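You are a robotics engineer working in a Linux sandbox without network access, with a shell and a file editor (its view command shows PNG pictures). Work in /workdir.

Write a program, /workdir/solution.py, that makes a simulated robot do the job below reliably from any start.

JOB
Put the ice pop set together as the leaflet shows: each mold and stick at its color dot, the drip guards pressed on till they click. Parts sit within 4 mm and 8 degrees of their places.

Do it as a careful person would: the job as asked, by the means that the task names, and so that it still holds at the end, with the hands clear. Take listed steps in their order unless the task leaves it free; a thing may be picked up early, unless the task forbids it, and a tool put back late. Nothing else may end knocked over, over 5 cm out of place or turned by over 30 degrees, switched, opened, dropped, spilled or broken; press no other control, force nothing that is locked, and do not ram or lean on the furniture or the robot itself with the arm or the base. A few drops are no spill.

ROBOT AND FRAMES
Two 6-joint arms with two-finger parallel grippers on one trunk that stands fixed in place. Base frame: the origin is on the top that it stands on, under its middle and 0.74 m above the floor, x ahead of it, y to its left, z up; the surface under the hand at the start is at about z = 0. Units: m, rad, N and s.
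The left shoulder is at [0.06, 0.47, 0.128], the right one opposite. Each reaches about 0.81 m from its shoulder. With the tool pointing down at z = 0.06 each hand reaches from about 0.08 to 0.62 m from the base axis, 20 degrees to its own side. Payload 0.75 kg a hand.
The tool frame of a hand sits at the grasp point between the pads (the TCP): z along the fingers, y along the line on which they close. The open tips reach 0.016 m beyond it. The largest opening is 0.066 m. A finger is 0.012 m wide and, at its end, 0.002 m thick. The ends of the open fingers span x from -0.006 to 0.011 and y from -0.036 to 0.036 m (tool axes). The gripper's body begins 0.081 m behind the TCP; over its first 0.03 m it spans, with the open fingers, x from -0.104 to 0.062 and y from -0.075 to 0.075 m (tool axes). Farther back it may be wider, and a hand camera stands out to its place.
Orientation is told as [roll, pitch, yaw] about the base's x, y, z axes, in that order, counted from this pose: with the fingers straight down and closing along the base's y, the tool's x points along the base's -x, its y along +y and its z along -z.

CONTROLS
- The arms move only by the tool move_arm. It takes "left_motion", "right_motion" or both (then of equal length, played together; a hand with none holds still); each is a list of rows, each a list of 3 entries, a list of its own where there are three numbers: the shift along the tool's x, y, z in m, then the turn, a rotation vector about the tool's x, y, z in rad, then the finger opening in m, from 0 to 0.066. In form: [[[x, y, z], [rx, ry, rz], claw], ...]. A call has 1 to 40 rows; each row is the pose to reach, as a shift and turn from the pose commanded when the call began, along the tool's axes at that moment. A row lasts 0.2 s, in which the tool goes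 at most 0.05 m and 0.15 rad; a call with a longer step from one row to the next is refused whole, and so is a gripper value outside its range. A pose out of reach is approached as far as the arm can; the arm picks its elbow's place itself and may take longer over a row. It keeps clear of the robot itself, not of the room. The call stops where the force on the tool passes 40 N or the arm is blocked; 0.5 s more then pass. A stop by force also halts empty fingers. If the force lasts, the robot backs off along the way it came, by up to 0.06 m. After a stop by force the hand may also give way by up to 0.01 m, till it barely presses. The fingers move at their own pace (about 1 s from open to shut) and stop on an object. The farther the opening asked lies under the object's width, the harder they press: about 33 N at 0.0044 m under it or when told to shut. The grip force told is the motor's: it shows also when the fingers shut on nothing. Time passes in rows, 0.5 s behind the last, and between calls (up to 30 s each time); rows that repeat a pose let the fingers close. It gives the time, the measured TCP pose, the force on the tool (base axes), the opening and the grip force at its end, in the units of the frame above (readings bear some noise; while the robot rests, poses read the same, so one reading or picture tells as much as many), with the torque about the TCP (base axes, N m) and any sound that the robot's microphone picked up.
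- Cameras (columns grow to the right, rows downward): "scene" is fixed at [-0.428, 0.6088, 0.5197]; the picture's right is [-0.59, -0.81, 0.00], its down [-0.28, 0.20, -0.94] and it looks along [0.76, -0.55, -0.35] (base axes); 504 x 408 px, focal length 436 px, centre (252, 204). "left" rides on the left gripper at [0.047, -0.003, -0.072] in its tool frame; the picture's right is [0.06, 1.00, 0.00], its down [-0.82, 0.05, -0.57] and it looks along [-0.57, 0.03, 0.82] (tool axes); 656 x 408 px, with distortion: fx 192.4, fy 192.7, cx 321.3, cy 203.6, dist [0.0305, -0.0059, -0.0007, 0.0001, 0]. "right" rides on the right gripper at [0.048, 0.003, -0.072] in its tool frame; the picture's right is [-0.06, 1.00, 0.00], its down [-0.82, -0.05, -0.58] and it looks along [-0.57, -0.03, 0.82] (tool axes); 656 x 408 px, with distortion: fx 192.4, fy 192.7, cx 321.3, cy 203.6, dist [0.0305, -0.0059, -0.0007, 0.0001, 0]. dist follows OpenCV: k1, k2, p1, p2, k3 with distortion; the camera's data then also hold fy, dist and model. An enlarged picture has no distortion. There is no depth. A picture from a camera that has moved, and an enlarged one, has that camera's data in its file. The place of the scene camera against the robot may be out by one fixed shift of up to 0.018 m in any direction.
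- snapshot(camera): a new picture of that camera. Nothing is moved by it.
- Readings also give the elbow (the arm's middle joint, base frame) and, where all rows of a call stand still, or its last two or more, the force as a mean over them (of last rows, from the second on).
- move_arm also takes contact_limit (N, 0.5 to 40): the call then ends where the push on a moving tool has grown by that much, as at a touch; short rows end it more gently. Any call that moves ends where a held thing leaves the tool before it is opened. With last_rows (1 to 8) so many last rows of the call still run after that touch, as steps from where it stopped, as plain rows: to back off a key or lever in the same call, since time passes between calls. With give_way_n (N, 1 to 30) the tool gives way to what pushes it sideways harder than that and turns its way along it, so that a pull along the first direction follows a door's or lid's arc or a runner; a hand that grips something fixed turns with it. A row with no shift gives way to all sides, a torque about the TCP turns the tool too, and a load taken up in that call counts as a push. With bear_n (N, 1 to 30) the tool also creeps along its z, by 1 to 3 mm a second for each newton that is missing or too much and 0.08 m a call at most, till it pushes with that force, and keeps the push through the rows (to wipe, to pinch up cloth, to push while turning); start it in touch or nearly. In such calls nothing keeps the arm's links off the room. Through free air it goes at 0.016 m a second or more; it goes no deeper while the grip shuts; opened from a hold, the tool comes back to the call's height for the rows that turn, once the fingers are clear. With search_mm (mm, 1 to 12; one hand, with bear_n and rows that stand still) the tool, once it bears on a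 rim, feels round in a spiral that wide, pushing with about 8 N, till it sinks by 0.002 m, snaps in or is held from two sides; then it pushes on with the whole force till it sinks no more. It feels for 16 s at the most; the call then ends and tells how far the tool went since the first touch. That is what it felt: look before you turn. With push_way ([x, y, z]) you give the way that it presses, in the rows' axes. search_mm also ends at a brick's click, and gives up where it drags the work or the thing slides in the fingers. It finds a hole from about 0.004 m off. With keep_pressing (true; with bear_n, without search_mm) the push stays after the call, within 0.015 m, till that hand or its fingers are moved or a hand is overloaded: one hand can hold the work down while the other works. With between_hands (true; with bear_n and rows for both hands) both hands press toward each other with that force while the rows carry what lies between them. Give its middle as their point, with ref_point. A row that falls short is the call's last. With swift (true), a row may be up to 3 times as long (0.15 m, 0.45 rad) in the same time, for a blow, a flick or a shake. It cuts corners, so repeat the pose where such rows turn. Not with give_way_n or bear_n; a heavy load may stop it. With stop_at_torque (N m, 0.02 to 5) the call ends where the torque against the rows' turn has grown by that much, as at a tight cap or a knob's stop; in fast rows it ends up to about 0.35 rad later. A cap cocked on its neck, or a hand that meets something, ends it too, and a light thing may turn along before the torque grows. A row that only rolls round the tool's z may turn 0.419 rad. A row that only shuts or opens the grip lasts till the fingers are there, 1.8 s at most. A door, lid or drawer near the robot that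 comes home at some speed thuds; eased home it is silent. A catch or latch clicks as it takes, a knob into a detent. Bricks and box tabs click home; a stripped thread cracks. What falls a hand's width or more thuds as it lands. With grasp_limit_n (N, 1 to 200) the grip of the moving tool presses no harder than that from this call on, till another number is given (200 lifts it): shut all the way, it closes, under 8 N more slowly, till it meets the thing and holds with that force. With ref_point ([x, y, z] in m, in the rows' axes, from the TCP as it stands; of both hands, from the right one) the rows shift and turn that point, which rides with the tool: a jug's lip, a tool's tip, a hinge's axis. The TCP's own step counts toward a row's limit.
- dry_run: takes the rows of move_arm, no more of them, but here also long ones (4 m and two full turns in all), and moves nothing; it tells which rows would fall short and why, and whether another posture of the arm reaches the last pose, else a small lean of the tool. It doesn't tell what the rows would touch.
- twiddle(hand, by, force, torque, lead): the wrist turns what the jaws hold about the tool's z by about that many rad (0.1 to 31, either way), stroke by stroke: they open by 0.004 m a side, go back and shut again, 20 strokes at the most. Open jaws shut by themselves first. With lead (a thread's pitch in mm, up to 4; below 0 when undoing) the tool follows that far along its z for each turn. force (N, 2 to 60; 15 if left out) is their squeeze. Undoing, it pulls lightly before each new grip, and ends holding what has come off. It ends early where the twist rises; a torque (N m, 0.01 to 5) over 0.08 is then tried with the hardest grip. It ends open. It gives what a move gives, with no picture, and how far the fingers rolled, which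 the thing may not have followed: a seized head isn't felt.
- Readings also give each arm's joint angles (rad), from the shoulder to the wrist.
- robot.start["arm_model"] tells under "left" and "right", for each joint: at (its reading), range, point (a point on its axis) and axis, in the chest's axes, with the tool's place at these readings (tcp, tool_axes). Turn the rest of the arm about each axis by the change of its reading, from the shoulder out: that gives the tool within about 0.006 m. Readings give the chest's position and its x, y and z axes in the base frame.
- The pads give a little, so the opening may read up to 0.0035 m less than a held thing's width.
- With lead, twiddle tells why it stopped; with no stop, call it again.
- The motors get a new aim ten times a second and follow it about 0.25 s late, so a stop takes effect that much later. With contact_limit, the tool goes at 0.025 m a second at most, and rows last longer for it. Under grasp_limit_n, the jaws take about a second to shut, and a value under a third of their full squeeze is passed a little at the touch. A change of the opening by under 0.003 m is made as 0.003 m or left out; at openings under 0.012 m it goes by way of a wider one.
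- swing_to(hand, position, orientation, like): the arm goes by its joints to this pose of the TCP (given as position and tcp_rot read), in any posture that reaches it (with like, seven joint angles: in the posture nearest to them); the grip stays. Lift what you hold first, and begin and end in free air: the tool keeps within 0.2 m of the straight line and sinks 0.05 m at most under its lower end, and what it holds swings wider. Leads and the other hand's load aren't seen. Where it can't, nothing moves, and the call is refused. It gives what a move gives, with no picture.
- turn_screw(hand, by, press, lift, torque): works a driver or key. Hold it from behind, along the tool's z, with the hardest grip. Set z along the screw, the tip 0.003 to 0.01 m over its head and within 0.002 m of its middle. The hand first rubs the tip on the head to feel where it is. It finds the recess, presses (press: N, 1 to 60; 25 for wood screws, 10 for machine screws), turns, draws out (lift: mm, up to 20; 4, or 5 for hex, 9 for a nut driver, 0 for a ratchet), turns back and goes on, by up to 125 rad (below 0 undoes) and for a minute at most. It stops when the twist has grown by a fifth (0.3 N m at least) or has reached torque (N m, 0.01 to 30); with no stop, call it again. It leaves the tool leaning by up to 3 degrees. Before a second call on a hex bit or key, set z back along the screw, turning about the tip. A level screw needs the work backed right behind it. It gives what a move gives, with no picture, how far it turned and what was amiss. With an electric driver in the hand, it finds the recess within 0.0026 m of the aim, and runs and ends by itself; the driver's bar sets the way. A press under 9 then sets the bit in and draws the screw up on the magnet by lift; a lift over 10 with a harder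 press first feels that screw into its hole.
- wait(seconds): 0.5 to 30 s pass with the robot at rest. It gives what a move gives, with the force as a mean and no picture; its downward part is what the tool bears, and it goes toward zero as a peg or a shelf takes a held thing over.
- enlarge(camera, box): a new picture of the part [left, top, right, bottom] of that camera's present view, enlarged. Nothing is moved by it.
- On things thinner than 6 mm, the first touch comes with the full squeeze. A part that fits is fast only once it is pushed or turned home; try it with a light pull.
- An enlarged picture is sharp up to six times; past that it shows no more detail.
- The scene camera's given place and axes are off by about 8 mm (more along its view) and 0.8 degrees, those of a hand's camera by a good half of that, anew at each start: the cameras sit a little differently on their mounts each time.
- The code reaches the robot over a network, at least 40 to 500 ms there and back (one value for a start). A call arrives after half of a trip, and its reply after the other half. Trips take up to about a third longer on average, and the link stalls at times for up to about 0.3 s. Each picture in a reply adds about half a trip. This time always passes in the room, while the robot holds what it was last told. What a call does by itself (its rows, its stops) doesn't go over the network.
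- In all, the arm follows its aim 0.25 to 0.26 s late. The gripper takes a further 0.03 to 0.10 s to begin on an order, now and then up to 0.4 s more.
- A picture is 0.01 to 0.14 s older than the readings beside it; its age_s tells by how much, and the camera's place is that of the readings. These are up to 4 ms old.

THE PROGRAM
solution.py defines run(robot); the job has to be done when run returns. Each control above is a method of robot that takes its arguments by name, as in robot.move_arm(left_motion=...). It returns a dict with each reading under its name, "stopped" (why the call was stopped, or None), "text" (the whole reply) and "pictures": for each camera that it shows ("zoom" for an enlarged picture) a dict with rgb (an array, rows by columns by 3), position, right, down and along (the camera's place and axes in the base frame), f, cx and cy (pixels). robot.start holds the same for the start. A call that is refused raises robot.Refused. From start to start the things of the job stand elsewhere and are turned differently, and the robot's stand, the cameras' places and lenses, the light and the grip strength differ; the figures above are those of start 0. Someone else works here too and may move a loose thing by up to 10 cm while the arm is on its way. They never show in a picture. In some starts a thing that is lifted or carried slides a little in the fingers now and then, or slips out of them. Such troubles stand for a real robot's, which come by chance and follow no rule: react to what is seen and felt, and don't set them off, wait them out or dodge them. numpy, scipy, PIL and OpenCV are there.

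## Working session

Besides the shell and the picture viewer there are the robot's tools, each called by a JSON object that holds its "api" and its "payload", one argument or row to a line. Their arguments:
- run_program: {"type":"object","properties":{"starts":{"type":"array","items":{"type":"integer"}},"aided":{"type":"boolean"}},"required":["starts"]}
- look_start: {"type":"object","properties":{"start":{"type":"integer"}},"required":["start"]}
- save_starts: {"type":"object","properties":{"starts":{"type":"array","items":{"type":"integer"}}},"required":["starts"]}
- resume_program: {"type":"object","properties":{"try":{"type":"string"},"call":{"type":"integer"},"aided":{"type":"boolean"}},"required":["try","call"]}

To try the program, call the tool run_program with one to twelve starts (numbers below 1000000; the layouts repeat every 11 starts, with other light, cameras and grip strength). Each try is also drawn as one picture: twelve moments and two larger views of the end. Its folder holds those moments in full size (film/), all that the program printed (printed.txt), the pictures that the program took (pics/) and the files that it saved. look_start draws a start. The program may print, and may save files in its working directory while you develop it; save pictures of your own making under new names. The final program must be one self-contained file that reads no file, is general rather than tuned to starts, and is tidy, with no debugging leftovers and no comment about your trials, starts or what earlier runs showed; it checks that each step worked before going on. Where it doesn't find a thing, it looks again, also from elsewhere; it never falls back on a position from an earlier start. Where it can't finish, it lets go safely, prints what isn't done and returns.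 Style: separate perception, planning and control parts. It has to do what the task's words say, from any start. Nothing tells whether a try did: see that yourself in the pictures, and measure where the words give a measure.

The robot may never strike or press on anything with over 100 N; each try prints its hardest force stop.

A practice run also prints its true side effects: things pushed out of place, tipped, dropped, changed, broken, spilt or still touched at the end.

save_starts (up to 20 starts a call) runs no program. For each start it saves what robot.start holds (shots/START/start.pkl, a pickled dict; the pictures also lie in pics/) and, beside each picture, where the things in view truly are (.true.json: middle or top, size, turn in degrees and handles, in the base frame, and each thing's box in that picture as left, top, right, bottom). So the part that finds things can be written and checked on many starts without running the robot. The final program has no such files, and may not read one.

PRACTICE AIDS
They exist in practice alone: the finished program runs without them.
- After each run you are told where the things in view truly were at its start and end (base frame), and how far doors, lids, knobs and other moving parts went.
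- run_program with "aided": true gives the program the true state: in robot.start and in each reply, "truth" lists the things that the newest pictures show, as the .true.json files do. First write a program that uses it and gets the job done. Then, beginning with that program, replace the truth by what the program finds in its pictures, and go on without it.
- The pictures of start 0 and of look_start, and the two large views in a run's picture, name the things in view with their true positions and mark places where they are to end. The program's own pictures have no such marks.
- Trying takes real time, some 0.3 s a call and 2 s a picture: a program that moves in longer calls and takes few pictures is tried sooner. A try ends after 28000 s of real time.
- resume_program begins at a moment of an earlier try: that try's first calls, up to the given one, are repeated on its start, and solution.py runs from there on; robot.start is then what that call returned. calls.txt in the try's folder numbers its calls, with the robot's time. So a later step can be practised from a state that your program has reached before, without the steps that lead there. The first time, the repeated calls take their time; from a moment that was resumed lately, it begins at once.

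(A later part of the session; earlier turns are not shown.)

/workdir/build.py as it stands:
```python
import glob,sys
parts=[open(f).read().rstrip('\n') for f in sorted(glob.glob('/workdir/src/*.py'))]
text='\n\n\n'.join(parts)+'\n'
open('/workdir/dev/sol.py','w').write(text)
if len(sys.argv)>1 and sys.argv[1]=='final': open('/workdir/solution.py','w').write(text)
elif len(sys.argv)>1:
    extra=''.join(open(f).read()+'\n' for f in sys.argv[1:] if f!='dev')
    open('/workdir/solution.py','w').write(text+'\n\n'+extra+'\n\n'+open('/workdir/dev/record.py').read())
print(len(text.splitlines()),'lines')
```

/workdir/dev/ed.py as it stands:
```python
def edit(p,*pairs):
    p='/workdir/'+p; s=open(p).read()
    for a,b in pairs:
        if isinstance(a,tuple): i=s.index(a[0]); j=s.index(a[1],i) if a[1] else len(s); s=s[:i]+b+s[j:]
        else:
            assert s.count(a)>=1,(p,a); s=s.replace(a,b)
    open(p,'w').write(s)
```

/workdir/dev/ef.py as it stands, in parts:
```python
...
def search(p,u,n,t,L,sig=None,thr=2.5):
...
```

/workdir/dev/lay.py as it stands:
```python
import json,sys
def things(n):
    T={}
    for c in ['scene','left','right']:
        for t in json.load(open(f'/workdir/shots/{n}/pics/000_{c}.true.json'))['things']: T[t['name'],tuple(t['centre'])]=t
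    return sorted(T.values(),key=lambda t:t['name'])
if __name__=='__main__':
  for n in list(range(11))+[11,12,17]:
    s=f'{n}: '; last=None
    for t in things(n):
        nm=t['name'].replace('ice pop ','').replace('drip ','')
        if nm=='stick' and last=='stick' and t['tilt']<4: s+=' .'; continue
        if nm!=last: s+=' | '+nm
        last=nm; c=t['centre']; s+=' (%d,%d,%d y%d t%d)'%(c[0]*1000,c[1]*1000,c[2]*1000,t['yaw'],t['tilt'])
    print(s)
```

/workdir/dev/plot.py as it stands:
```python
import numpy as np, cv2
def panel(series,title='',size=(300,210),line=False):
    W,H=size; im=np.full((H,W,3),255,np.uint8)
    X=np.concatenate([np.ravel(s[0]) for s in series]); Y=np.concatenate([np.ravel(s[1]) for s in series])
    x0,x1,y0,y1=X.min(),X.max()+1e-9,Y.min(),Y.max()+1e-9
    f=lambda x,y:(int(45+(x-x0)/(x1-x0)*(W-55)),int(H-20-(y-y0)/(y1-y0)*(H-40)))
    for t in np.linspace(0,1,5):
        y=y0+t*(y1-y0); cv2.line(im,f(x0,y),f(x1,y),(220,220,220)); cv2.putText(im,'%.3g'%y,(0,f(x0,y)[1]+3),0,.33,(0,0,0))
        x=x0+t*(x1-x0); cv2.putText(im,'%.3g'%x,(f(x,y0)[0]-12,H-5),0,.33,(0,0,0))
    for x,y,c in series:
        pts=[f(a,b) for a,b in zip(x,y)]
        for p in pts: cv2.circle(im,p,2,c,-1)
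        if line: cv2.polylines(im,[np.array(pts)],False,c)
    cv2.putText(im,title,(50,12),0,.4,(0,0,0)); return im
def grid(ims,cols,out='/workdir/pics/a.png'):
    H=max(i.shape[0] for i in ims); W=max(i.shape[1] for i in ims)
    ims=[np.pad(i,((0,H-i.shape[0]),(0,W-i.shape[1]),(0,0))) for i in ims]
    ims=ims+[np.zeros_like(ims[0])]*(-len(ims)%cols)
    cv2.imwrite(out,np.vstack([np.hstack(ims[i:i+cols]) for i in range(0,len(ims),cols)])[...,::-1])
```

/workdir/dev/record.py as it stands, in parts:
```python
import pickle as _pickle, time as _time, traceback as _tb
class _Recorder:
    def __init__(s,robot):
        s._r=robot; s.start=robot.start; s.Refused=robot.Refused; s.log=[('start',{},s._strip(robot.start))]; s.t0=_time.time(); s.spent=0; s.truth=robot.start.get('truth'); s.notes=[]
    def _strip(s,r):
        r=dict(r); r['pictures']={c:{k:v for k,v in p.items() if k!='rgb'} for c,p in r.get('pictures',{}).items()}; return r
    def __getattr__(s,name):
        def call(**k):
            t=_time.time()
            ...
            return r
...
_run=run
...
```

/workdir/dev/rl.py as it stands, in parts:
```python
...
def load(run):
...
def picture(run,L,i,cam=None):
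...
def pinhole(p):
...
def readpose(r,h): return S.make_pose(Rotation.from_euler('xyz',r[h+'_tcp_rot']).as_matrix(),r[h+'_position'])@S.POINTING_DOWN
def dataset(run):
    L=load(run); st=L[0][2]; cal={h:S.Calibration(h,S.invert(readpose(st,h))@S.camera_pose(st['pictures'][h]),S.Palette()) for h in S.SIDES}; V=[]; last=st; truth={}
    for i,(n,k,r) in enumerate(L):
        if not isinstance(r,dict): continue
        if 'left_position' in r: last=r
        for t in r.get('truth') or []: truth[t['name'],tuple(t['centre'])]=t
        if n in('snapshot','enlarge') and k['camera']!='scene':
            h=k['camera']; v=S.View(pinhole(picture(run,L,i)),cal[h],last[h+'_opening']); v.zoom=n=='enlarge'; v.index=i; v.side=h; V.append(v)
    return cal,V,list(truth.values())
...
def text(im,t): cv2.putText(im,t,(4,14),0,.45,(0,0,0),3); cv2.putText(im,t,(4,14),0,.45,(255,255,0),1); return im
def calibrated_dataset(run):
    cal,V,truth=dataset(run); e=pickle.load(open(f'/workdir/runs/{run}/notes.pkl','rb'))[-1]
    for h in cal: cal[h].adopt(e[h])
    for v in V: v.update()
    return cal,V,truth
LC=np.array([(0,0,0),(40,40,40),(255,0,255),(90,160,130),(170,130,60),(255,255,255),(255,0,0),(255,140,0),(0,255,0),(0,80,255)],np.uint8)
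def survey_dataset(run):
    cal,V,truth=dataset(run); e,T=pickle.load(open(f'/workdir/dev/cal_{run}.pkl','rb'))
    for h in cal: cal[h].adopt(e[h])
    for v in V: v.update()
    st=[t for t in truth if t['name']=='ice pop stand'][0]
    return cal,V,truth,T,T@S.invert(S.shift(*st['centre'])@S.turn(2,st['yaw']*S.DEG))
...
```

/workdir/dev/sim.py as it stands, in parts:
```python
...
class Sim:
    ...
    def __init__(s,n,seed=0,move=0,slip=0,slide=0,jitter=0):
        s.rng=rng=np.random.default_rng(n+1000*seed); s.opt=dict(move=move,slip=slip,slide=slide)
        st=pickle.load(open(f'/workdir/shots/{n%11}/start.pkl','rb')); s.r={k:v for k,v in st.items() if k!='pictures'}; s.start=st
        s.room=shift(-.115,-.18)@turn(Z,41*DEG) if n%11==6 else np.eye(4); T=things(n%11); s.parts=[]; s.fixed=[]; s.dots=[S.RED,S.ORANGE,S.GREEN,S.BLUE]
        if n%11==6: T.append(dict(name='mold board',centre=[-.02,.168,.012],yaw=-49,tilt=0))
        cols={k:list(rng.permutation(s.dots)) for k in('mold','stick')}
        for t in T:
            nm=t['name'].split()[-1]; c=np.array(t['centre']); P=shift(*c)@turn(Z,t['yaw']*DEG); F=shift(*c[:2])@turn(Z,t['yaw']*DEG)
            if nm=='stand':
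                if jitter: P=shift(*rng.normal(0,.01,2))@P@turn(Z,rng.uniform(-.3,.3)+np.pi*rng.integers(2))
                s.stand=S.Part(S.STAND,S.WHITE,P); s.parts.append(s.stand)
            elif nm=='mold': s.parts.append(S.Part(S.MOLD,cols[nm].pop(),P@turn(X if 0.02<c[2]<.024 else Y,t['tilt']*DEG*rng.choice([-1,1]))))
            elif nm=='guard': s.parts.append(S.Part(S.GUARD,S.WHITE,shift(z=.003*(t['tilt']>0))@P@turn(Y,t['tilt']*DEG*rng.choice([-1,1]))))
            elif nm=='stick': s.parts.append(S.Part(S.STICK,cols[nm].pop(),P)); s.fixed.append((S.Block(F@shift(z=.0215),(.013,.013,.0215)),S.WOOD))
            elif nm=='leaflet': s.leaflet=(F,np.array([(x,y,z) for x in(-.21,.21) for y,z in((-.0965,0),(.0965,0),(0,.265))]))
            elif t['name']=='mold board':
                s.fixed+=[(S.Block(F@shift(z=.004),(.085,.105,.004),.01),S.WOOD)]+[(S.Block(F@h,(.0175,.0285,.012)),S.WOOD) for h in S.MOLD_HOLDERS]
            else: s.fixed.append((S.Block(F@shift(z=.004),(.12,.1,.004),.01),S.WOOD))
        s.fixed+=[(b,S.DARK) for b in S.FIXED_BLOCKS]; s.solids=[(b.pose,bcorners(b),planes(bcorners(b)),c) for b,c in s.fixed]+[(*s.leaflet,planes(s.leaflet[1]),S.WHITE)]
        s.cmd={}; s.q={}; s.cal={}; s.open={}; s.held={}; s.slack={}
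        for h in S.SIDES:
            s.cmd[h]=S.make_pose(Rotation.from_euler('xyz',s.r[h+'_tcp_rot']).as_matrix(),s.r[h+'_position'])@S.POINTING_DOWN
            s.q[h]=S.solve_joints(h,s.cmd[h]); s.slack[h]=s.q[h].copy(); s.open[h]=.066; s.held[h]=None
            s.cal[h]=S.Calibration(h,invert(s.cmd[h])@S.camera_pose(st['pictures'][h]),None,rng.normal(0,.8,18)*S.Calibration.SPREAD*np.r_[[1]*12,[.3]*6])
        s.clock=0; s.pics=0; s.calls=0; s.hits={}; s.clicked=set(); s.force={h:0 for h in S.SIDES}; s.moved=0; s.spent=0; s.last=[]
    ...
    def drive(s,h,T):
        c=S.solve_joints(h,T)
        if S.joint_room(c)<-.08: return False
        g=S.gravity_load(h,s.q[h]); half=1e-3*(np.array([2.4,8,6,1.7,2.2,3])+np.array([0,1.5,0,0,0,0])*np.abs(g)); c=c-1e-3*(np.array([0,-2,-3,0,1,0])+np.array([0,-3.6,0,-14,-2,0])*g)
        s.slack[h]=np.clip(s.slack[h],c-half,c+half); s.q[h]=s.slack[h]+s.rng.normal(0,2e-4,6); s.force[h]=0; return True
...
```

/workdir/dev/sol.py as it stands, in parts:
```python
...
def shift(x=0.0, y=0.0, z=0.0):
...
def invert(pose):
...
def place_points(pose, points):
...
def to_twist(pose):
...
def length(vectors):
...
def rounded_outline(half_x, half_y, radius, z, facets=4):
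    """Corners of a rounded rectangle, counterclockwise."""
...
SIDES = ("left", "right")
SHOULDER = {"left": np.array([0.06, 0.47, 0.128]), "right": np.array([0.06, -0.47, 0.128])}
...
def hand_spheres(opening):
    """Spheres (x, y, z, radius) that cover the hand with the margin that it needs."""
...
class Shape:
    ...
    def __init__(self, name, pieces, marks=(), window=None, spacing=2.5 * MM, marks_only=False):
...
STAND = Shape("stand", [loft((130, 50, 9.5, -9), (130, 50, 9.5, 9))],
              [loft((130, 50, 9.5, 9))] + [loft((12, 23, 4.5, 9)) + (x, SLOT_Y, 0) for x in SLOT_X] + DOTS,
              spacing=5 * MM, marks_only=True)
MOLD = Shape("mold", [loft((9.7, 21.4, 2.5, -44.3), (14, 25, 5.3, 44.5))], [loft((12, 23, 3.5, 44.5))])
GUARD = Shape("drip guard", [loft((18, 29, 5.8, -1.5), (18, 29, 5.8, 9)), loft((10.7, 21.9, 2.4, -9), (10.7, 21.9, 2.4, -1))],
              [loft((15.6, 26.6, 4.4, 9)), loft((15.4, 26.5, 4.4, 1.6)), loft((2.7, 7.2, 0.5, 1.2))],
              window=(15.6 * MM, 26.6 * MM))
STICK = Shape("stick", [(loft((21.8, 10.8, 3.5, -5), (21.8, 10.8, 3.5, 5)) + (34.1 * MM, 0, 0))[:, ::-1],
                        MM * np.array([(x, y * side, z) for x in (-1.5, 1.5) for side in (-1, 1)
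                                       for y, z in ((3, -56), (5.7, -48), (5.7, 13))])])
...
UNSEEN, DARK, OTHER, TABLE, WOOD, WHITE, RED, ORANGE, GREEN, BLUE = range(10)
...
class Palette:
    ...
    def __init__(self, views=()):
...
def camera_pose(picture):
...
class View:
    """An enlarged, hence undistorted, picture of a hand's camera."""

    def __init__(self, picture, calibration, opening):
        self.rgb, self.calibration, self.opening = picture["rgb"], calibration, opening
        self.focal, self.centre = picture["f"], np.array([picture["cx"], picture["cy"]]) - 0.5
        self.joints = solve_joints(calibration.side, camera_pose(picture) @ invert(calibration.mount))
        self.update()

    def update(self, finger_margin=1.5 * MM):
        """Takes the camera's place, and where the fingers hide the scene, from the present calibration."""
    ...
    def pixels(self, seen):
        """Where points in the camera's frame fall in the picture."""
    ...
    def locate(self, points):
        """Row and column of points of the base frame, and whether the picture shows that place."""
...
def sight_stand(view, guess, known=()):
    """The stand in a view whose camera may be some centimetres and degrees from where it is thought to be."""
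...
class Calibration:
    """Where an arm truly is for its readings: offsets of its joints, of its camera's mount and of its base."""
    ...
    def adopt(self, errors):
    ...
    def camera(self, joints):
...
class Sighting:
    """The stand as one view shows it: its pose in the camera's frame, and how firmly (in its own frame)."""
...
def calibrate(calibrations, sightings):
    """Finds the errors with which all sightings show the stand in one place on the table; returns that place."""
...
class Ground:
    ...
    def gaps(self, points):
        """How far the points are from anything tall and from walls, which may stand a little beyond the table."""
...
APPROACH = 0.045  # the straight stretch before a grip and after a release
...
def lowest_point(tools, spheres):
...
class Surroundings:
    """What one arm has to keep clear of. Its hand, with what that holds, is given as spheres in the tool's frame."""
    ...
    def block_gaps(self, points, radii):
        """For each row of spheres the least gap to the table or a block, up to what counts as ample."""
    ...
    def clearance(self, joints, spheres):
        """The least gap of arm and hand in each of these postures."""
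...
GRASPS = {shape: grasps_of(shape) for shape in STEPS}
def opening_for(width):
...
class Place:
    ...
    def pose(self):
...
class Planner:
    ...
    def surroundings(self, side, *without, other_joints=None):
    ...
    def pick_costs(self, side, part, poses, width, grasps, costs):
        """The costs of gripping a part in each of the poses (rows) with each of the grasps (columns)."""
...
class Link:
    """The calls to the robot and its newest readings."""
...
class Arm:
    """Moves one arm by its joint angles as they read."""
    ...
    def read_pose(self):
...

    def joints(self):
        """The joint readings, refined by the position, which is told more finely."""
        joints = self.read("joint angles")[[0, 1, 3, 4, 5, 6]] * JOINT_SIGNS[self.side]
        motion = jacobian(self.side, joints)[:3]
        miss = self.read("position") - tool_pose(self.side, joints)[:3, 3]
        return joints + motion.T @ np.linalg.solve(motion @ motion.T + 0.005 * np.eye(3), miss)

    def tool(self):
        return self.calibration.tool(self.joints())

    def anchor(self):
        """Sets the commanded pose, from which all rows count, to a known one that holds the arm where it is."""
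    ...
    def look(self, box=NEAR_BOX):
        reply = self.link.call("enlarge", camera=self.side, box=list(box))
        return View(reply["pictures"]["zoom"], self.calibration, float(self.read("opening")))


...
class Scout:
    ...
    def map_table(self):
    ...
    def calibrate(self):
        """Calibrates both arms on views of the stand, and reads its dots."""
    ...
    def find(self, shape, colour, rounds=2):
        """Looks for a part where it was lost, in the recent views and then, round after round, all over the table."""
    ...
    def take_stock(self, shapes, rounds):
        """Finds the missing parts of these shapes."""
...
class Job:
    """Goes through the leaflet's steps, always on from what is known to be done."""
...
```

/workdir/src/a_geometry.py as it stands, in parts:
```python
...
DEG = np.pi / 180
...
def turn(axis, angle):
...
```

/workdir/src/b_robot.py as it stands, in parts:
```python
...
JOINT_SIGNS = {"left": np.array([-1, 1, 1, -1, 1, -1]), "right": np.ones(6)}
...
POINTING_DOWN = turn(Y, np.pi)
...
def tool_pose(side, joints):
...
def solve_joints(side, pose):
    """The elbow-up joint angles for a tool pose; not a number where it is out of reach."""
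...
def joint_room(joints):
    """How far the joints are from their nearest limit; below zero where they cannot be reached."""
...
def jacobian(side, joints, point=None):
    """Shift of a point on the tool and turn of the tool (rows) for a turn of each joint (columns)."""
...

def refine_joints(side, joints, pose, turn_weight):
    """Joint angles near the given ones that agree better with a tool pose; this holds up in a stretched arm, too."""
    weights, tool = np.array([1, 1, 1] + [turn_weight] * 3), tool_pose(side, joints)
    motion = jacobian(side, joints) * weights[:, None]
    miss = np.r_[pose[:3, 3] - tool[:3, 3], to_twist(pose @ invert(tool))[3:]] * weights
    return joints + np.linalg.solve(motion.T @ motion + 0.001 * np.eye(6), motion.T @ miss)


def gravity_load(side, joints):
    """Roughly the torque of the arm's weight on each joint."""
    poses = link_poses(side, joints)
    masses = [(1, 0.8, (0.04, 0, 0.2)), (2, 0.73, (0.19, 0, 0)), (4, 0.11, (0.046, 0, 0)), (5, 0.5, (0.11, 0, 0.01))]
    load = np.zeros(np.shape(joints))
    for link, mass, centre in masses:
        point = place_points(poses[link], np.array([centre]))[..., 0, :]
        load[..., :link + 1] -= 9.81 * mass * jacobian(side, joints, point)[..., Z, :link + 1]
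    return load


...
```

```bash
cd /workdir/dev; python - <<'E'
from ed import edit
edit('src/b_robot.py',(('def refine_joints','def gravity_load'),''))
edit('src/d_perception.py',('def __init__(self, picture, calibration, opening):\n        self.rgb, self.calibration, self.opening = picture["rgb"], calibration, opening','def __init__(self, picture, calibration, joints, opening):\n        self.rgb, self.calibration, self.joints, self.opening = picture["rgb"], calibration, joints, opening'),
('        self.joints = solve_joints(calibration.side, camera_pose(picture) @ invert(calibration.mount))\n',''))
edit('src/h_control.py',(('    def joints(self):','    def tool(self)'),'''    def joints(self):
        """The joint readings, which are rounded, refined by the reading of the tool's pose."""
        joints = self.read("joint angles")[[0, 1, 3, 4, 5, 6]] * JOINT_SIGNS[self.side]
        read, tool, weights = self.read_pose(), tool_pose(self.side, joints), np.array([5, 5, 5, 1, 1, 1])
        motion = jacobian(self.side, joints) * weights[:, None]
        miss = np.r_[read[:3, 3] - tool[:3, 3], to_twist(read @ invert(tool))[3:]] * weights
        return joints + np.linalg.solve(motion.T @ motion + np.eye(6), motion.T @ miss)

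'''),('self.calibration, float(self.read("opening")))','self.calibration, self.joints(), float(self.read("opening")))'))
edit('dev/rl.py',("v=S.View(pinhole(picture(run,L,i)),cal[h],last[h+'_opening'])","p=pinhole(picture(run,L,i)); v=S.View(p,cal[h],joints_of(last,h) if byread else S.solve_joints(h,S.camera_pose(p)@S.invert(cal[h].mount)),last[h+'_opening'])"),
("def dataset(run):","""def joints_of(r,h):
    a=S.Arm.__new__(S.Arm); a.side=h; a.link=type('L',(),dict(readings=r)); return a.joints()
def dataset(run,byread=True):"""),("def calibrated_dataset(run):\n    cal,V,truth=dataset(run)","def calibrated_dataset(run):\n    cal,V,truth=dataset(run,False)"),("def survey_dataset(run):\n    cal,V,truth=dataset(run)","def survey_dataset(run):\n    cal,V,truth=dataset(run,False)"))
edit('dev/sim.py',("if S.joint_room(c)<-.08: return False","if not np.all((c>np.array([-3.05,-1.81,.03,-3.05,-1.83,-3.05]))&(c<np.array([3.05,1.22,3.1,3.05,2.199,3.05]))): return False"),
("s.q[h]=S.solve_joints(h,s.cmd[h]);","s.q[h]=np.array(s.r[h+'_joint angles'])[[0,1,3,4,5,6]]*S.JOINT_SIGNS[h];"))
E
cd ..; python build.py; cd dev; cat > t36.py <<'E'
from rl import *
from sol import *
for run in ['015_start22','015_start23','015_start28']:
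  for byread in (False,True):
    cal,V,truth=dataset(run,byread); e,T=pickle.load(open(f'cal_{run}.pkl','rb'))
    for h in cal: cal[h].adopt(e[h])
    SG=[]
    for v in V:
        v.update()
        if v.zoom:
            f=sight_stand(v,T)
            if f.quality>.65: SG.append(Sighting(v,f))
    st=calibrate(list(cal.values()),SG); res=np.array([to_twist(invert(st)@s.view.calibration.camera(s.view.joints)@s.seen) for s in SG])*1000
    print(run,byread,len(SG),'misfit %.2f'%np.mean([s.misfit for s in SG]),np.sqrt((res**2).mean(0)).round(2))
E
export OMP_NUM_THREADS=1; python t36.py
```

```text
1963 lines
015_start22 False 18 misfit 1.16 [0.28 0.18 0.32 2.54 1.23 1.  ]
015_start22 True 18 misfit 1.42 [0.34 0.42 0.33 2.77 1.37 1.15]
015_start23 False 18 misfit 1.06 [0.23 0.15 0.29 2.91 1.25 0.78]
015_start23 True 18 misfit 1.50 [0.45 0.28 0.34 2.96 1.67 1.05]
015_start28 False 18 misfit 1.05 [0.21 0.18 0.31 2.45 1.41 0.58]
015_start28 True 18 misfit 1.45 [0.27 0.29 0.41 2.45 1.68 1.61]
```

```bash
cd /workdir/dev; cat > t30.py <<'E'
import sim,sol as S,numpy as np,pickle,sys
from sol import *
s=sim.Sim(int(sys.argv[1])); job=S.Job(s); job.scout.map_table(); job.scout.find(STAND,WHITE); job.scout.calibrate(); job.scout.take_stock((MOLD,STICK,GUARD),0)
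for p in job.scene.parts:
    if p.shape is GUARD and p.pose[2,2]<.95:
        print(p.pose)
        for side in ['right']:
          for width,grasps,costs in GRASPS[GUARD]:
            c=job.planner.pick_costs(side,p,p.pose[None],width,grasps,costs)[0]; print(side,width,np.sort(c)[:5].round(2))
            T=p.pose@grasps; cal=job.planner.calibrations[side]; A=job.planner.surroundings(side,p); sp=hand_spheres(opening_for(width))
            W=np.stack([T,T@shift(z=-APPROACH),shift(z=.03)@T],1); J=cal.joints(W); ok=(joint_room(J).min(1)>0)&(lowest_point(T,sp)>0)&(T[:,2,2]<-.4)
            H=place_points(T[ok],sp[:,:3]); 
            print(np.c_[np.degrees(np.arccos(-T[ok,2,2])),joint_room(J[ok]).min(1),lowest_point(T[ok],sp)*1000,A.clearance(J[ok],sp)*1000,(A.ground.gaps(H)-sp[:,3]).min(1)*1000,A.block_gaps(H,sp[:,3])*1000,c[ok]].round(2))
E
export OMP_NUM_THREADS=1 OPENBLAS_NUM_THREADS=1; time python t30.py 0
```

```text
[[-0.269  0.945 -0.184  0.201]
 [-0.775 -0.326 -0.541 -0.482]
 [-0.571 -0.003  0.821  0.016]
 [ 0.     0.     0.     1.   ]]
right 0.036000000000000004 [inf inf inf inf inf]
[[ 34.85   0.16   1.66  -6.69  -1.65  -6.69  33.    -6.69    inf]
 [ 34.85   0.14   1.65 -53.   -26.84 -37.86  38.   -53.      inf]
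 [ 37.5    0.01   0.26 -32.56 -35.09 -32.56  43.21 -32.56    inf]
 [ 37.63   0.29   0.22 -30.44  -2.   -15.29  28.   -30.44    inf]
 [ 37.63   0.3    0.44   0.44  -2.    17.51  23.     0.44    inf]]
right 0.058 [inf inf inf inf inf]
[[ 34.85   0.14   8.08 -24.73 -19.3  -24.73  23.   -24.73    inf]
 [ 34.85   0.13   7.51 -24.67 -21.07 -24.67  43.   -24.67    inf]
 [ 19.85   0.11   8.52 -24.73 -24.28 -24.73  43.   -24.73    inf]
 [ 49.85   0.18   7.57 -22.69 -27.   -22.69   8.   -22.69    inf]
 [ 19.85   0.11   8.18 -24.66 -23.98 -24.66  98.   -24.66    inf]
 [  4.85   0.12   9.6  -24.72 -24.5  -24.72  73.   -24.72    inf]
 [  4.85   0.12   9.52 -24.51 -24.56 -24.47 138.   -24.51    inf]
 [  7.15   0.15   9.27 -22.12 -20.2  -22.12  98.   -22.12    inf]
 [  7.15   0.15   9.39 -20.18 -17.82 -20.18 158.   -20.18    inf]
 [ 17.15   0.18   8.37 -16.23  -8.86 -16.23 118.   -16.23    inf]
 [ 17.15   0.19   8.67 -13.3   -5.24 -13.3  153.   -13.3     inf]
 [ 30.15   0.24   7.65  -4.88  11.58  -4.88 148.    -4.88    inf]
 [ 30.15   0.25   8.15  -4.94  14.51  -1.37 143.    -4.94    inf]
 [ 55.15   0.08   7.76  -5.34  10.83  12.69 138.    -5.34    inf]
 [ 34.85   0.14  10.55 -24.69 -18.6  -24.69  23.   -24.69    inf]
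 [ 34.85   0.14   9.98 -24.64 -20.49 -24.64  43.   -24.64    inf]
 [ 19.85   0.12  11.34 -24.73 -24.37 -24.73  38.   -24.73    inf]
 [ 49.85   0.18   9.5  -22.06 -27.   -22.06   3.   -22.06    inf]
 [ 19.85   0.12  11.   -24.67 -23.82 -24.67  98.   -24.67    inf]
 [  4.85   0.13  12.59 -24.72 -24.47 -24.72  73.   -24.72    inf]
 [  4.85   0.13  12.5  -24.52 -24.56 -24.48 138.   -24.52    inf]
 [  7.15   0.15  12.25 -22.01 -20.06 -22.01  98.   -22.01    inf]
 [  7.15   0.16  12.37 -20.04 -17.65 -20.04 158.   -20.04    inf]
 [ 17.15   0.19  11.24 -15.79  -8.31 -15.79 118.   -15.79    inf]
 [ 17.15   0.2   11.53 -12.81  -4.66 -12.81 153.   -12.81    inf]
 [ 30.15   0.25  10.24  -3.87  12.77  -3.87 148.    -3.87    inf]
 [ 30.15   0.26  10.74  -3.22  15.43  -0.32 143.    -3.22    inf]
 [ 55.15   0.08   9.48  -4.21  12.62  14.14 138.    -4.21    inf]
 [ 34.85   0.15  13.01 -24.61 -17.86 -24.61  18.   -24.61    inf]
 [ 34.85   0.15  12.44 -24.69 -19.86 -24.69  43.   -24.69    inf]
 [ 19.85   0.13  14.16 -24.71 -24.   -24.71  38.   -24.71    inf]
 [ 49.85   0.19  11.44 -21.35 -27.   -21.35   3.   -21.35    inf]
 [ 19.85   0.12  13.82 -24.68 -23.64 -24.68  93.   -24.68    inf]
 [  4.85   0.13  15.58 -24.71 -24.45 -24.71  73.   -24.71    inf]
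 [  4.85   0.14  15.49 -24.53 -24.52 -24.49 138.   -24.53    inf]
 [  7.15   0.16  15.22 -21.89 -19.91 -21.89  98.   -21.89    inf]
 [  7.15   0.17  15.35 -19.89 -17.47 -19.89 158.   -19.89    inf]
 [ 17.15   0.2   14.1  -15.35  -7.76 -15.35 123.   -15.35    inf]
 [ 17.15   0.2   14.4  -12.31  -4.07 -12.31 153.   -12.31    inf]
 [ 30.15   0.26  12.83  -2.85  13.96  -2.85 148.    -2.85    inf]
 [ 30.15   0.27  13.34  -2.61  16.36   0.75 143.    -2.61    inf]
 [ 55.15   0.08  11.19  -4.1   13.44  15.49 138.    -4.1     inf]]
real	1m18.646s
user	1m18.242s
sys	0m0.500s
```

```bash
cd /workdir/dev; cat > t37.py <<'E'
from rl import *
from sol import *
from plot import grid
ims=[]
for run in ['015_start22','015_start23','015_start28']:
    cal,V,truth,T,off=survey_dataset(run)
    for v in V:
        for h in SIDES:
            c=SHOULDER[h]*(1,1,.5); d=length(v.camera[:3,3]-c)
            P=c+rounded_outline(.08,.08,.08,0)
            if v.locate(P)[2].mean()>.7 and d<.55:
                im=cv2.resize(v.rgb,None,fx=2,fy=2,interpolation=cv2.INTER_CUBIC); im=(255*(im/255)**.55).astype(np.uint8); us=[]
                for r,z in((.108,.0),(.108,.02),(.078,.02),(.078,.08),(.078,.17)):
                    Q=place_points(off,SHOULDER[h]*(1,1,0)+rounded_outline(r,r,r,z,8)); u=(v.pixels(place_points(invert(v.camera),Q))+.5)*2-.5; us.append(u)
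                    for a in u:
                        if np.abs(a).max()<1e4: cv2.circle(im,tuple(a.round().astype(int)),1,(255,0,255),-1)
                cc=np.vstack(us[:4]).mean(0).astype(int); x=np.clip(cc[0]-250,0,im.shape[1]-500); y=np.clip(cc[1]-200,0,im.shape[0]-400)
                ims.append((d,text(np.ascontiguousarray(im[y:y+400,x:x+500]),f'{run} cam {v.side} base {h} d{d:.2f}')))
ims.sort(key=lambda x:x[0]); print(len(ims)); grid([i for d,i in ims[:6]],3)
E
python t37.py
```

```text
3
```

View /workdir/pics/a.png

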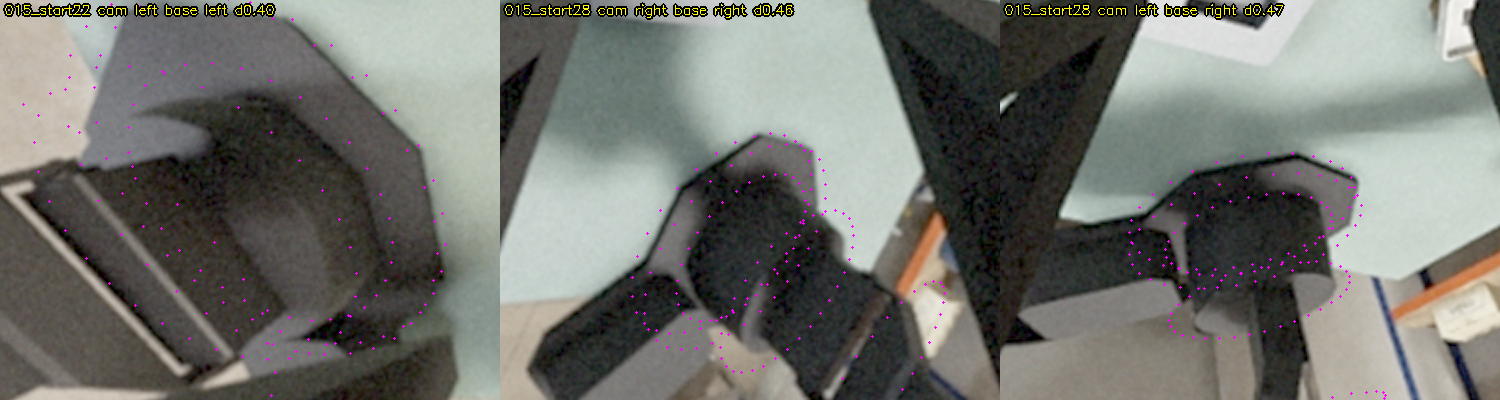

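```bash
cd /workdir; cat > dev/x_dry.py <<'E'
def run(robot):
    link=Link(robot); arm=Arm(link,'right'); arm.anchor(); out=[]; first=True
    for z in (0.02,0.06):
      for lean,head in ((0,0),(25,0),(25,180),(35,90),(35,270),(50,180)):
        for roll in range(-150,181,30):
            if z>0.03 and (lean or roll%90): continue
            r=np.linspace(0.26,0.07,39)
            T=shift(0.06+r,-0.47,z)@turn(Z,head*DEG)@turn(Y,-lean*DEG)@turn(Z,(roll-head)*DEG)@POINTING_DOWN
            tw=to_twist(invert(arm.aim)@T)
            try: rep=robot.dry_run(right_motion=[[t[:3].tolist(),t[3:].tolist(),0.048] for t in tw]); txt=rep['text']
            except robot.Refused as e: txt='REFUSED '+str(e)
            if first: print(txt); print({k:v for k,v in rep.items() if k!='text'}); first=False
            REC.notes.append((z,lean,head,roll,T,txt))
E
python build.py dev dev/x_dry.py
```

```text
1963 lines
```

{"api": "run_program", "payload": {
  "starts": [0],
  "aided": true
}}

```text
start 0: the program ran to its end; ended at 5 s after 77 calls; force stops 0; side effects: none; picture: runs/019_start0/film.png
truly, at the start (base frame, m): ice pop stand middle [0.239, -0.045, 0.009], turned 107.0 degrees; ice pop mold middle [0.472, 0.3, 0.012], turned -170.0 degrees; ice pop stick middle [0.35, -0.318, 0.064], turned -90.0 degrees; ice pop mold middle [0.216, 0.189, 0.053], turned 94.0 degrees; ice pop stick middle [0.35, -0.444, 0.064], turned -90.0 degrees; ice pop mold middle [0.352, 0.158, 0.053], turned -90.0 degrees; ice pop stick middle [0.35, -0.256, 0.064], turned -90.0 degrees; ice pop mold middle [0.275, 0.279, 0.053], turned -139.0 degrees; ice pop stick middle [0.35, -0.382, 0.064], turned -90.0 degrees; drip guard middle [0.262, -0.239, 0.017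], turned -179.0 degrees; drip guard middle [0.245, -0.319, 0.017], turned -90.0 degrees; drip guard middle [0.285, -0.392, 0.017], turned -124.0 degrees; drip guard middle [0.201, -0.481, 0.013], turned -109.0 degrees; stick board middle [0.295, -0.35, 0.022], turned -90.0 degrees; leaflet middle [0.554, -0.396, 0.133], turned -89.0 degrees; mold board middle [0.3, 0.2, 0.012], turned -90.0 degrees
truly, at the end (base frame, m): ice pop stand middle [0.239, -0.045, 0.009], turned 107.0 degrees; ice pop mold middle [0.472, 0.3, 0.012], turned -170.0 degrees; ice pop stick middle [0.35, -0.318, 0.064], turned -90.0 degrees; ice pop mold middle [0.216, 0.189, 0.053], turned 94.0 degrees; ice pop stick middle [0.35, -0.444, 0.064], turned -90.0 degrees; ice pop mold middle [0.352, 0.158, 0.053], turned -90.0 degrees; ice pop stick middle [0.35, -0.256, 0.064], turned -90.0 degrees; ice pop mold middle [0.275, 0.279, 0.053], turned -139.0 degrees; ice pop stick middle [0.35, -0.382, 0.064], turned -90.0 degrees; drip guard middle [0.262, -0.239, 0.017], turned -179.0 degrees; drip guard middle [0.245, -0.319, 0.017], turned -90.0 degrees; drip guard middle [0.285, -0.392, 0.017], turned -124.0 degrees; drip guard middle [0.201, -0.481, 0.013], turned -109.0 degrees; stick board middle [0.295, -0.35, 0.022], turned -90.0 degrees; leaflet middle [0.554, -0.396, 0.133], turned -89.0 degrees; mold board middle [0.3, 0.2, 0.012], turned -90.0 degrees
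, 33, 34, 35, 36, 37, 38, 39 (row 22: the arm would meet the robot's body; short by 0.007 m and 0.0 rad; no clear posture reaches the last pose from here)", 'truth': [{'name': 'ice pop stand', 'centre': [0.239, -0.045, 0.009], 'size': [0.26, 0.1, 0.018], 'yaw': 107.0, 'tilt': 0, 'foot_top_z': [0.0, 0.019]}, {'name': 'ice pop mold', 'centre': [0.472, 0.3, 0.012], 'size': [0.028, 0.05, 0.09], 'yaw': -170.0, 'tilt': 88, 'foot_top_z': [-0.003, 0.028]}, {'name': 'ice pop stick', 'centre': [0.35, -0.318, 0.064], 'size': [0.01, 0.022, 0.112], 'yaw': -90.0, 'tilt': 1, 'foot_top_z': [0.008, 0.12]}, {'name': 'ice pop mold', 'centre': [0.216, 0.189, 0.053], 'size': [0.028, 0.05, 0.09], 'yaw': 94.0, 'tilt': 0, 'foot_top_z': [0.008, 0.098]}, {'name': 'ice pop stick', 'centre': [0.35, -0.444, 0.064], 'size': [0.01, 0.022, 0.112], 'yaw': -90.0, 'tilt': 1, 'foot_top_z': [0.008, 0.12]}, {'name': 'ice pop mold', 'centre': [0.352, 0.158, 0.053], 'size': [0.028, 0.05, 0.09], 'yaw': -90.0, 'tilt': 0, 'foot_top_z': [0.008, 0.098]}, {'name': 'ice pop stick', 'centre': [0.35, -0.256, 0.064], 'size': [0.01, 0.022, 0.112], 'yaw': -90.0, 'tilt': 1, 'foot_top_z': [0.008, 0.12]}, {'name': 'ice pop mold', 'centre': [0.275, 0.279, 0.053], 'size': [0.028, 0.05, 0.09], 'yaw': -139.0, 'tilt': 0, 'foot_top_z': [0.008, 0.098]}, {'name': 'ice pop stick', 'centre': [0.35, -0.382, 0.064], 'size': [0.01, 0.022, 0.112], 'yaw': -90.0, 'tilt': 1, 'foot_top_z': [0.008, 0.12]}, {'name': 'drip guard', 'centre': [0.262, -0.239, 0.017], 'size': [0.036, 0.058, 0.018], 'yaw': -179.0, 'tilt': 0, 'foot_top_z': [0.008, 0.026]}, {'name': 'drip guard', 'centre': [0.245, -0.319, 0.017], 'size': [0.036, 0.058, 0.018], 'yaw': -90.0, 'tilt': 0, 'foot_top_z': [0.008, 0.026]}, {'name': 'drip guard', 'centre': [0.285, -0.392, 0.017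], 'size': [0.036, 0.058, 0.018], 'yaw': -124.0, 'tilt': 0, 'foot_top_z': [0.008, 0.026]}, {'name': 'drip guard', 'centre': [0.201, -0.481, 0.013], 'size': [0.036, 0.058, 0.018], 'yaw': -109.0, 'tilt': 35, 'foot_top_z': [-0.005, 0.03]}, {'name': 'stick board', 'centre': [0.295, -0.35, 0.022], 'size': [0.24, 0.2, 0.043], 'yaw': -90.0, 'tilt': 0, 'foot_top_z': [0.0, 0.043]}, {'name': 'leaflet', 'centre': [0.554, -0.396, 0.133], 'size': [0.42, 0.193, 0.265], 'yaw': -89.0, 'tilt': 0, 'foot_top_z': [0.0, 0.265]}, {'name': 'mold board', 'centre': [0.3, 0.2, 0.012], 'size': [0.17, 0.21, 0.024], 'yaw': -90.0, 'tilt': 0, 'foot_top_z': [0.0, 0.024]}], 'pictures': {}}
calls 78 real 54 s in calls 54 s
```

```bash
cd /workdir/dev; cat > t38.py <<'E'
import pickle,re,numpy as np
from sol import *
N=pickle.load(open('/workdir/runs/019_start0/notes.pkl','rb')); print(N[0][-1][:400])
cal=Calibration('right',np.eye(4),None); G=type('G',(),dict(gaps=lambda s,p:np.ones(p.shape[:-1])))(); A=Surroundings(cal,[],G); sp=hand_spheres(.048); sp2=sp[sp[:,2]<-.05]; last=None
for z,lean,head,roll,T,txt in N:
    m=re.search(r'\(row (\d+): ([^;]*);',txt); J=cal.joints(T); c=A.clearance(np.nan_to_num(J),sp2); room=joint_room(J); r=T[:,0,3]-.06
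    mine=np.argmax((c<0)|(room<0)) if ((c<0)|(room<0)).any() else 38; k=int(m[1])-1 if m else 38
    if (z,lean,head)!=last: print('\n',z,lean,head,end=': '); last=(z,lean,head)
    print('%d: %.0f/%.0f%s'%(roll,r[k]*1000,r[mine]*1000,{'the arm would meet the robot\'s body':'b'}.get(m[2],'?'+m[2][:25]) if m else '-'),end='  ')
E
python t38.py
```

```text
right hand would fall short: row 22, 23, 24, 25, 26, 27, 28, 29, 30, 31, 32, 33, 34, 35, 36, 37, 38, 39 (row 22: the arm would meet the robot's body; short by 0.007 m and 0.0 rad; no clear posture reaches the last pose from here)

 0.02 0 0: -150: 155/190b  -120: 165/160b  -90: 165/160b  -60: 170/160b  -30: 160/140b  0: 135/145b  30: 155/140b  60: 165/160b  90: 165/160b  120: 170/160b  150: 160/190b  180: 260/260?joint 6 at its end (1 is   
 0.02 25 0: -150: 250/260b  -120: 215/260b  -90: 215/260b  -60: 215/260b  -30: 190/260b  0: 195/260b  30: 195/260b  60: 210/260b  90: 215/260b  120: 215/260b  150: 250/260b  180: 260/260b  
 0.02 25 180: -150: 130/140b  -120: 140/120b  -90: 145/120b  -60: 145/120b  -30: 135/105b  0: 115/110b  30: 135/105b  60: 140/120b  90: 145/120b  120: 145/120b  150: 135/140b  180: 260/260?joint 6 at its end (1 is   
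 0.02 35 90: -150: 175/140b  -120: 170/155b  -90: 180/155b  -60: 170/135b  -30: 150/140b  0: 160/140b  30: 155/140b  60: 170/155b  90: 180/155b  120: 175/245?joint 6 at its end (1 is   150: 260/195?joint 6 at its end (1 is   180: 260/195?joint 6 at its end (1 is   
 0.02 35 270: -150: 260/195?joint 6 at its end (1 is   -120: 170/245?joint 6 at its end (1 is   -90: 175/155b  -60: 170/155b  -30: 155/140b  0: 160/140b  30: 150/140b  60: 170/135b  90: 175/155b  120: 170/155b  150: 175/140b  180: 145/195b  
 0.02 50 180: -150: 125/75b  -120: 135/70b  -90: 140/75b  -60: 140/70b  -30: 130/260b  0: 110/260b  30: 130/260b  60: 140/70b  90: 140/75b  120: 140/70b  150: 125/75b  180: 260/260?joint 6 at its end (1 is   
 0.06 0 0: -90: 160/160b  0: 120/145b  90: 160/160b  180: 260/260?joint 6 at its end (1 is   
```

```bash
cd /workdir; cat > dev/x_dry.py <<'E'
def run(robot):
    link=Link(robot); arms={h:Arm(link,h) for h in SIDES}
    for a in arms.values(): a.anchor()
    def probe(h,key,T,opening):
        q=solve_joints(h,T[0]); q0=arms[h].joints(); lead=tool_pose(h,np.linspace(q0,solve_joints(h,shift(z=max(0,.25-T[0,2,3]))@T[0]),7)[1:])
        if not np.isfinite(lead).all() or not np.isfinite(q).all(): return
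        tw=to_twist(invert(arms[h].aim)@np.concatenate([lead,T]))
        try: txt=robot.dry_run(**{h+'_motion':[[t[:3].tolist(),t[3:].tolist(),opening] for t in tw]})['text']
        except robot.Refused as e: txt='REFUSED '+str(e)
        REC.notes.append((h,key,T,opening,txt))
    for d in (0,22,45,68,90,120):
        for z,roll,op in ((.02,0,.048),(.02,90,.048),(.06,0,.048),(.1,0,.048),(.1,90,.048),(.16,90,.048),(.02,90,.01)):
            r=np.linspace(0.24,0.075,34)
            probe('right',('base',d,z,roll,op),shift(.06,-.47,z)@turn(Z,d*DEG)@shift(r)@turn(Z,roll*DEG)@POINTING_DOWN,op)
    for d in (0,45,90,135,160):
        for z,roll in ((.02,0),(.02,90),(.02,-90),(.1,0),(.1,90),(.2,0)):
            r=np.linspace(0.2,0.002,34)
            probe('left',('pole',d,z,roll),shift(r*np.cos(d*DEG),r*np.sin(d*DEG),z)@turn(Z,(roll-90)*DEG)@POINTING_DOWN,.048)
E
python build.py dev dev/x_dry.py
```

```text
1963 lines
```

{"api": "run_program", "payload": {
  "starts": [0],
  "aided": true
}}

```text
start 0: the program ran to its end; ended at 6 s after 74 calls; force stops 0; side effects: none; picture: runs/020_start0/film.png
truly, at the start (base frame, m): ice pop stand middle [0.239, -0.045, 0.009], turned 107.0 degrees; ice pop mold middle [0.472, 0.3, 0.012], turned -170.0 degrees; ice pop stick middle [0.35, -0.318, 0.064], turned -90.0 degrees; ice pop mold middle [0.216, 0.189, 0.053], turned 94.0 degrees; ice pop stick middle [0.35, -0.444, 0.064], turned -90.0 degrees; ice pop mold middle [0.352, 0.158, 0.053], turned -90.0 degrees; ice pop stick middle [0.35, -0.256, 0.064], turned -90.0 degrees; ice pop mold middle [0.275, 0.279, 0.053], turned -139.0 degrees; ice pop stick middle [0.35, -0.382, 0.064], turned -90.0 degrees; drip guard middle [0.262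, -0.239, 0.017], turned -179.0 degrees; drip guard middle [0.245, -0.319, 0.017], turned -90.0 degrees; drip guard middle [0.285, -0.392, 0.017], turned -124.0 degrees; drip guard middle [0.201, -0.481, 0.013], turned -109.0 degrees; stick board middle [0.295, -0.35, 0.022], turned -90.0 degrees; leaflet middle [0.554, -0.396, 0.133], turned -89.0 degrees; mold board middle [0.3, 0.2, 0.012], turned -90.0 degrees
truly, at the end (base frame, m): ice pop stand middle [0.239, -0.045, 0.009], turned 107.0 degrees; ice pop mold middle [0.472, 0.3, 0.012], turned -170.0 degrees; ice pop stick middle [0.35, -0.318, 0.064], turned -90.0 degrees; ice pop mold middle [0.216, 0.189, 0.053], turned 94.0 degrees; ice pop stick middle [0.35, -0.444, 0.064], turned -90.0 degrees; ice pop mold middle [0.352, 0.158, 0.053], turned -90.0 degrees; ice pop stick middle [0.35, -0.256, 0.064], turned -90.0 degrees; ice pop mold middle [0.275, 0.279, 0.053], turned -139.0 degrees; ice pop stick middle [0.35, -0.382, 0.064], turned -90.0 degrees; drip guard middle [0.262, -0.239, 0.017], turned -179.0 degrees; drip guard middle [0.245, -0.319, 0.017], turned -90.0 degrees; drip guard middle [0.285, -0.392, 0.017], turned -124.0 degrees; drip guard middle [0.201, -0.481, 0.013], turned -109.0 degrees; stick board middle [0.295, -0.35, 0.022], turned -90.0 degrees; leaflet middle [0.554, -0.396, 0.133], turned -89.0 degrees; mold board middle [0.3, 0.2, 0.012], turned -90.0 degrees
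calls 75 real 54 s in calls 54 s
```

```bash
cd /workdir/dev; cat > t38.py <<'E'
import pickle,re,numpy as np
from sol import *
N=pickle.load(open('/workdir/runs/020_start0/notes.pkl','rb')); last=None
G=type('G',(),dict(gaps=lambda s,p:np.ones(p.shape[:-1])))()
for h,key,T,op,txt in N:
    cal=Calibration(h,np.eye(4),None); A=Surroundings(cal,[],G); sp=hand_spheres(op)
    m=re.search(r'\(row (\d+): ([^;]*); short by ([\d.]+)',txt); J=cal.joints(T); c=A.clearance(np.nan_to_num(J),sp); room=joint_room(J); r=length(T[:,:2,3]-((.06,-.47) if key[0]=='base' else 0))
    mine=np.argmax((c<0)|(room<0)) if ((c<0)|(room<0)).any() else 33; k=int(m[1])-7 if m else 33
    if key[:2]!=last: print('\n',*key[:2],end=': '); last=key[:2]
    print('%s: %.0f/%.0f%s'%(','.join(map(str,key[2:])),r[max(k,0)]*1000+(float(m[3])*1000 if m else 0),r[mine]*1000,({'the arm would meet the robot\'s body':'b'}.get(m[2],'?'+m[2][:25])+'!'*(k<=0)) if m else '-'+txt[:20]),end='  ')
E
python t38.py
```

```text
 base 0: 0.02,0,0.048: 138/145b  0.02,90,0.048: 172/160b  0.06,0,0.048: 127/145b  0.1,0,0.048: 121/145b  0.1,90,0.048: 146/155b  0.16,90,0.048: 75/115-every row is in reac  0.02,90,0.01: 172/160b  
 base 22: 0.02,0,0.048: 138/145b  0.02,90,0.048: 177/160b  0.06,0,0.048: 128/145b  0.1,0,0.048: 122/145b  0.1,90,0.048: 151/155b  0.16,90,0.048: 75/115-every row is in reac  0.02,90,0.01: 177/160b  
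 base 45: 0.02,0,0.048: 137/145b  0.02,90,0.048: 178/160b  0.06,0,0.048: 128/145b  0.1,0,0.048: 122/145b  0.1,90,0.048: 152/155b  0.16,90,0.048: 75/115-every row is in reac  0.02,90,0.01: 178/160b  
 base 68: 0.02,0,0.048: 137/145b  0.02,90,0.048: 171/160b  0.06,0,0.048: 126/145b  0.1,0,0.048: 119/145b  0.1,90,0.048: 144/155b  0.16,90,0.048: 75/115-every row is in reac  0.02,90,0.01: 171/160b  
 base 90: 0.02,0,0.048: 136/145b  0.02,90,0.048: 172/160b  0.06,0,0.048: 125/145b  0.1,0,0.048: 119/145b  0.1,90,0.048: 146/155b  0.16,90,0.048: 75/115-every row is in reac  0.02,90,0.01: 172/160b  
 base 120: 0.02,0,0.048: 137/145b  0.02,90,0.048: 261/160?joint 6 at its end (1 is !  0.06,0,0.048: 124/145b  0.1,0,0.048: 119/145b  0.1,90,0.048: 261/155?joint 6 at its end (1 is !  0.16,90,0.048: 261/115?joint 6 at its end (1 is !  0.02,90,0.01: 261/160?joint 6 at its end (1 is !  
 pole 0: 0.02,0: 107/122b  0.02,90: 87/110b  0.02,-90: 121/140b  0.1,0: 71/74b  0.1,90: 54/62b  0.2,0: 34/38b  
 pole 45: 0.02,0: 99/98b  0.02,90: 98/98b  0.02,-90: 99/98b  0.1,0: 66/74b  0.1,90: 61/74b  0.2,0: 43/50b  
 pole 90: 0.02,0: 134/146b  0.02,90: 107/122b  0.02,-90: 107/122b  0.1,0: 118/146b  0.1,90: 91/104b  0.2,0: 47/50b  
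 pole 135: 0.02,0: 280/116b!  0.02,90: 98/98b  0.02,-90: 97/98b  0.1,0: 280/158b!  0.1,90: 111/128b  0.2,0: 280/194b!  
 pole 160: 0.02,0: 239/128b!  0.02,90: 215/158b!  0.02,-90: 248/122b!  0.1,0: 239/152b!  0.1,90: 215/164b!  0.2,0: 239/176b!  
```

```bash
cd /workdir/dev; cat lay.py; cat > t39.py <<'E'
from lay import things
import numpy as np
for n in range(11):
    T=things(n); B=[t for t in T if 'board' in t['name'] or 'stand' in t['name']]
    for t in T:
        if t['tilt']>2 and t['tilt']!=88:
            a,b,c=t['size']; tl=np.radians(t['tilt']); ph=np.radians(np.arange(0,91)); ext=a*np.sin(tl)*np.cos(ph)+b*np.sin(tl)*np.sin(ph)+c*np.cos(tl); e=np.ptp(t['foot_top_z'])
            loc=[]
            for s in B:
                y=np.radians(s['yaw']); d=np.array(t['centre'][:2])-s['centre'][:2]; p=np.array([d@[np.cos(y),np.sin(y)],d@[-np.sin(y),np.cos(y)]]); g=np.abs(p)-np.array(s['size'][:2])/2
                if g.max()<.05: loc.append((s['name'],s['yaw'],(p*1000).round(),(g*1000).round()))
            print(n,t['name'],t['centre'],'yaw',t['yaw'],'tilt',t['tilt'],'phi',np.flatnonzero(np.abs(ext-e)<.0008)[[0,-1]] if (np.abs(ext-e)<.0008).any() else None,loc)
E
python t39.py
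```

```text
import json,sys
def things(n):
    T={}
    for c in ['scene','left','right']:
        for t in json.load(open(f'/workdir/shots/{n}/pics/000_{c}.true.json'))['things']: T[t['name'],tuple(t['centre'])]=t
    return sorted(T.values(),key=lambda t:t['name'])
if __name__=='__main__':
  for n in list(range(11))+[11,12,17]:
    s=f'{n}: '; last=None
    for t in things(n):
        nm=t['name'].replace('ice pop ','').replace('drip ','')
        if nm=='stick' and last=='stick' and t['tilt']<4: s+=' .'; continue
        if nm!=last: s+=' | '+nm
        last=nm; c=t['centre']; s+=' (%d,%d,%d y%d t%d)'%(c[0]*1000,c[1]*1000,c[2]*1000,t['yaw'],t['tilt'])
    print(s)
0 drip guard [0.201, -0.481, 0.013] yaw -109.0 tilt 35 phi [0 0] [('stick board', -90.0, array([131., -94.]), array([11., -6.]))]
2 drip guard [0.305, -0.218, 0.015] yaw -174.0 tilt 18 phi [28 89] [('stick board', -92.0, array([-128.,  -10.]), array([  8., -90.]))]
2 drip guard [0.23, -0.47, 0.015] yaw -121.0 tilt 22 phi [22 90] [('stick board', -92.0, array([127., -77.]), array([  7., -23.]))]
3 drip guard [0.211, -0.407, 0.012] yaw -166.0 tilt 31 phi [1 3] [('stick board', -82.0, array([ 107., -112.]), array([-13.,  12.]))]
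4 ice pop mold [0.238, 0.081, 0.026] yaw 106.0 tilt 68 phi [0 1] [('ice pop stand', 106.0, array([145.,  -9.]), array([ 15., -41.])), ('mold board', -76.0, array([126., -74.]), array([ 41., -31.]))]
5 drip guard [0.195, -0.466, 0.013] yaw -3.0 tilt 31 phi [1 3] [('stick board', -90.0, array([ 122., -110.]), array([ 2., 10.]))]
7 drip guard [0.194, -0.377, 0.014] yaw -35.0 tilt 19 phi [28 88] [('stick board', -94.0, array([  49., -108.]), array([-71.,   8.]))]
8 drip guard [0.288, -0.217, 0.012] yaw 95.0 tilt 27 phi [0 0] [('stick board', -86.0, array([-132.,    1.]), array([ 12., -99.]))]
9 drip guard [0.194, -0.25, 0.014] yaw 91.0 tilt 16 phi [26 90] [('stick board', -93.0, array([ -92., -109.]), array([-28.,   9.]))]
10 ice pop mold [0.325, 0.043, 0.023] yaw -138.0 tilt 78 phi [8 9] [('ice pop stand', -143.0, array([-167.,  -38.]), array([ 37., -12.]))]
```

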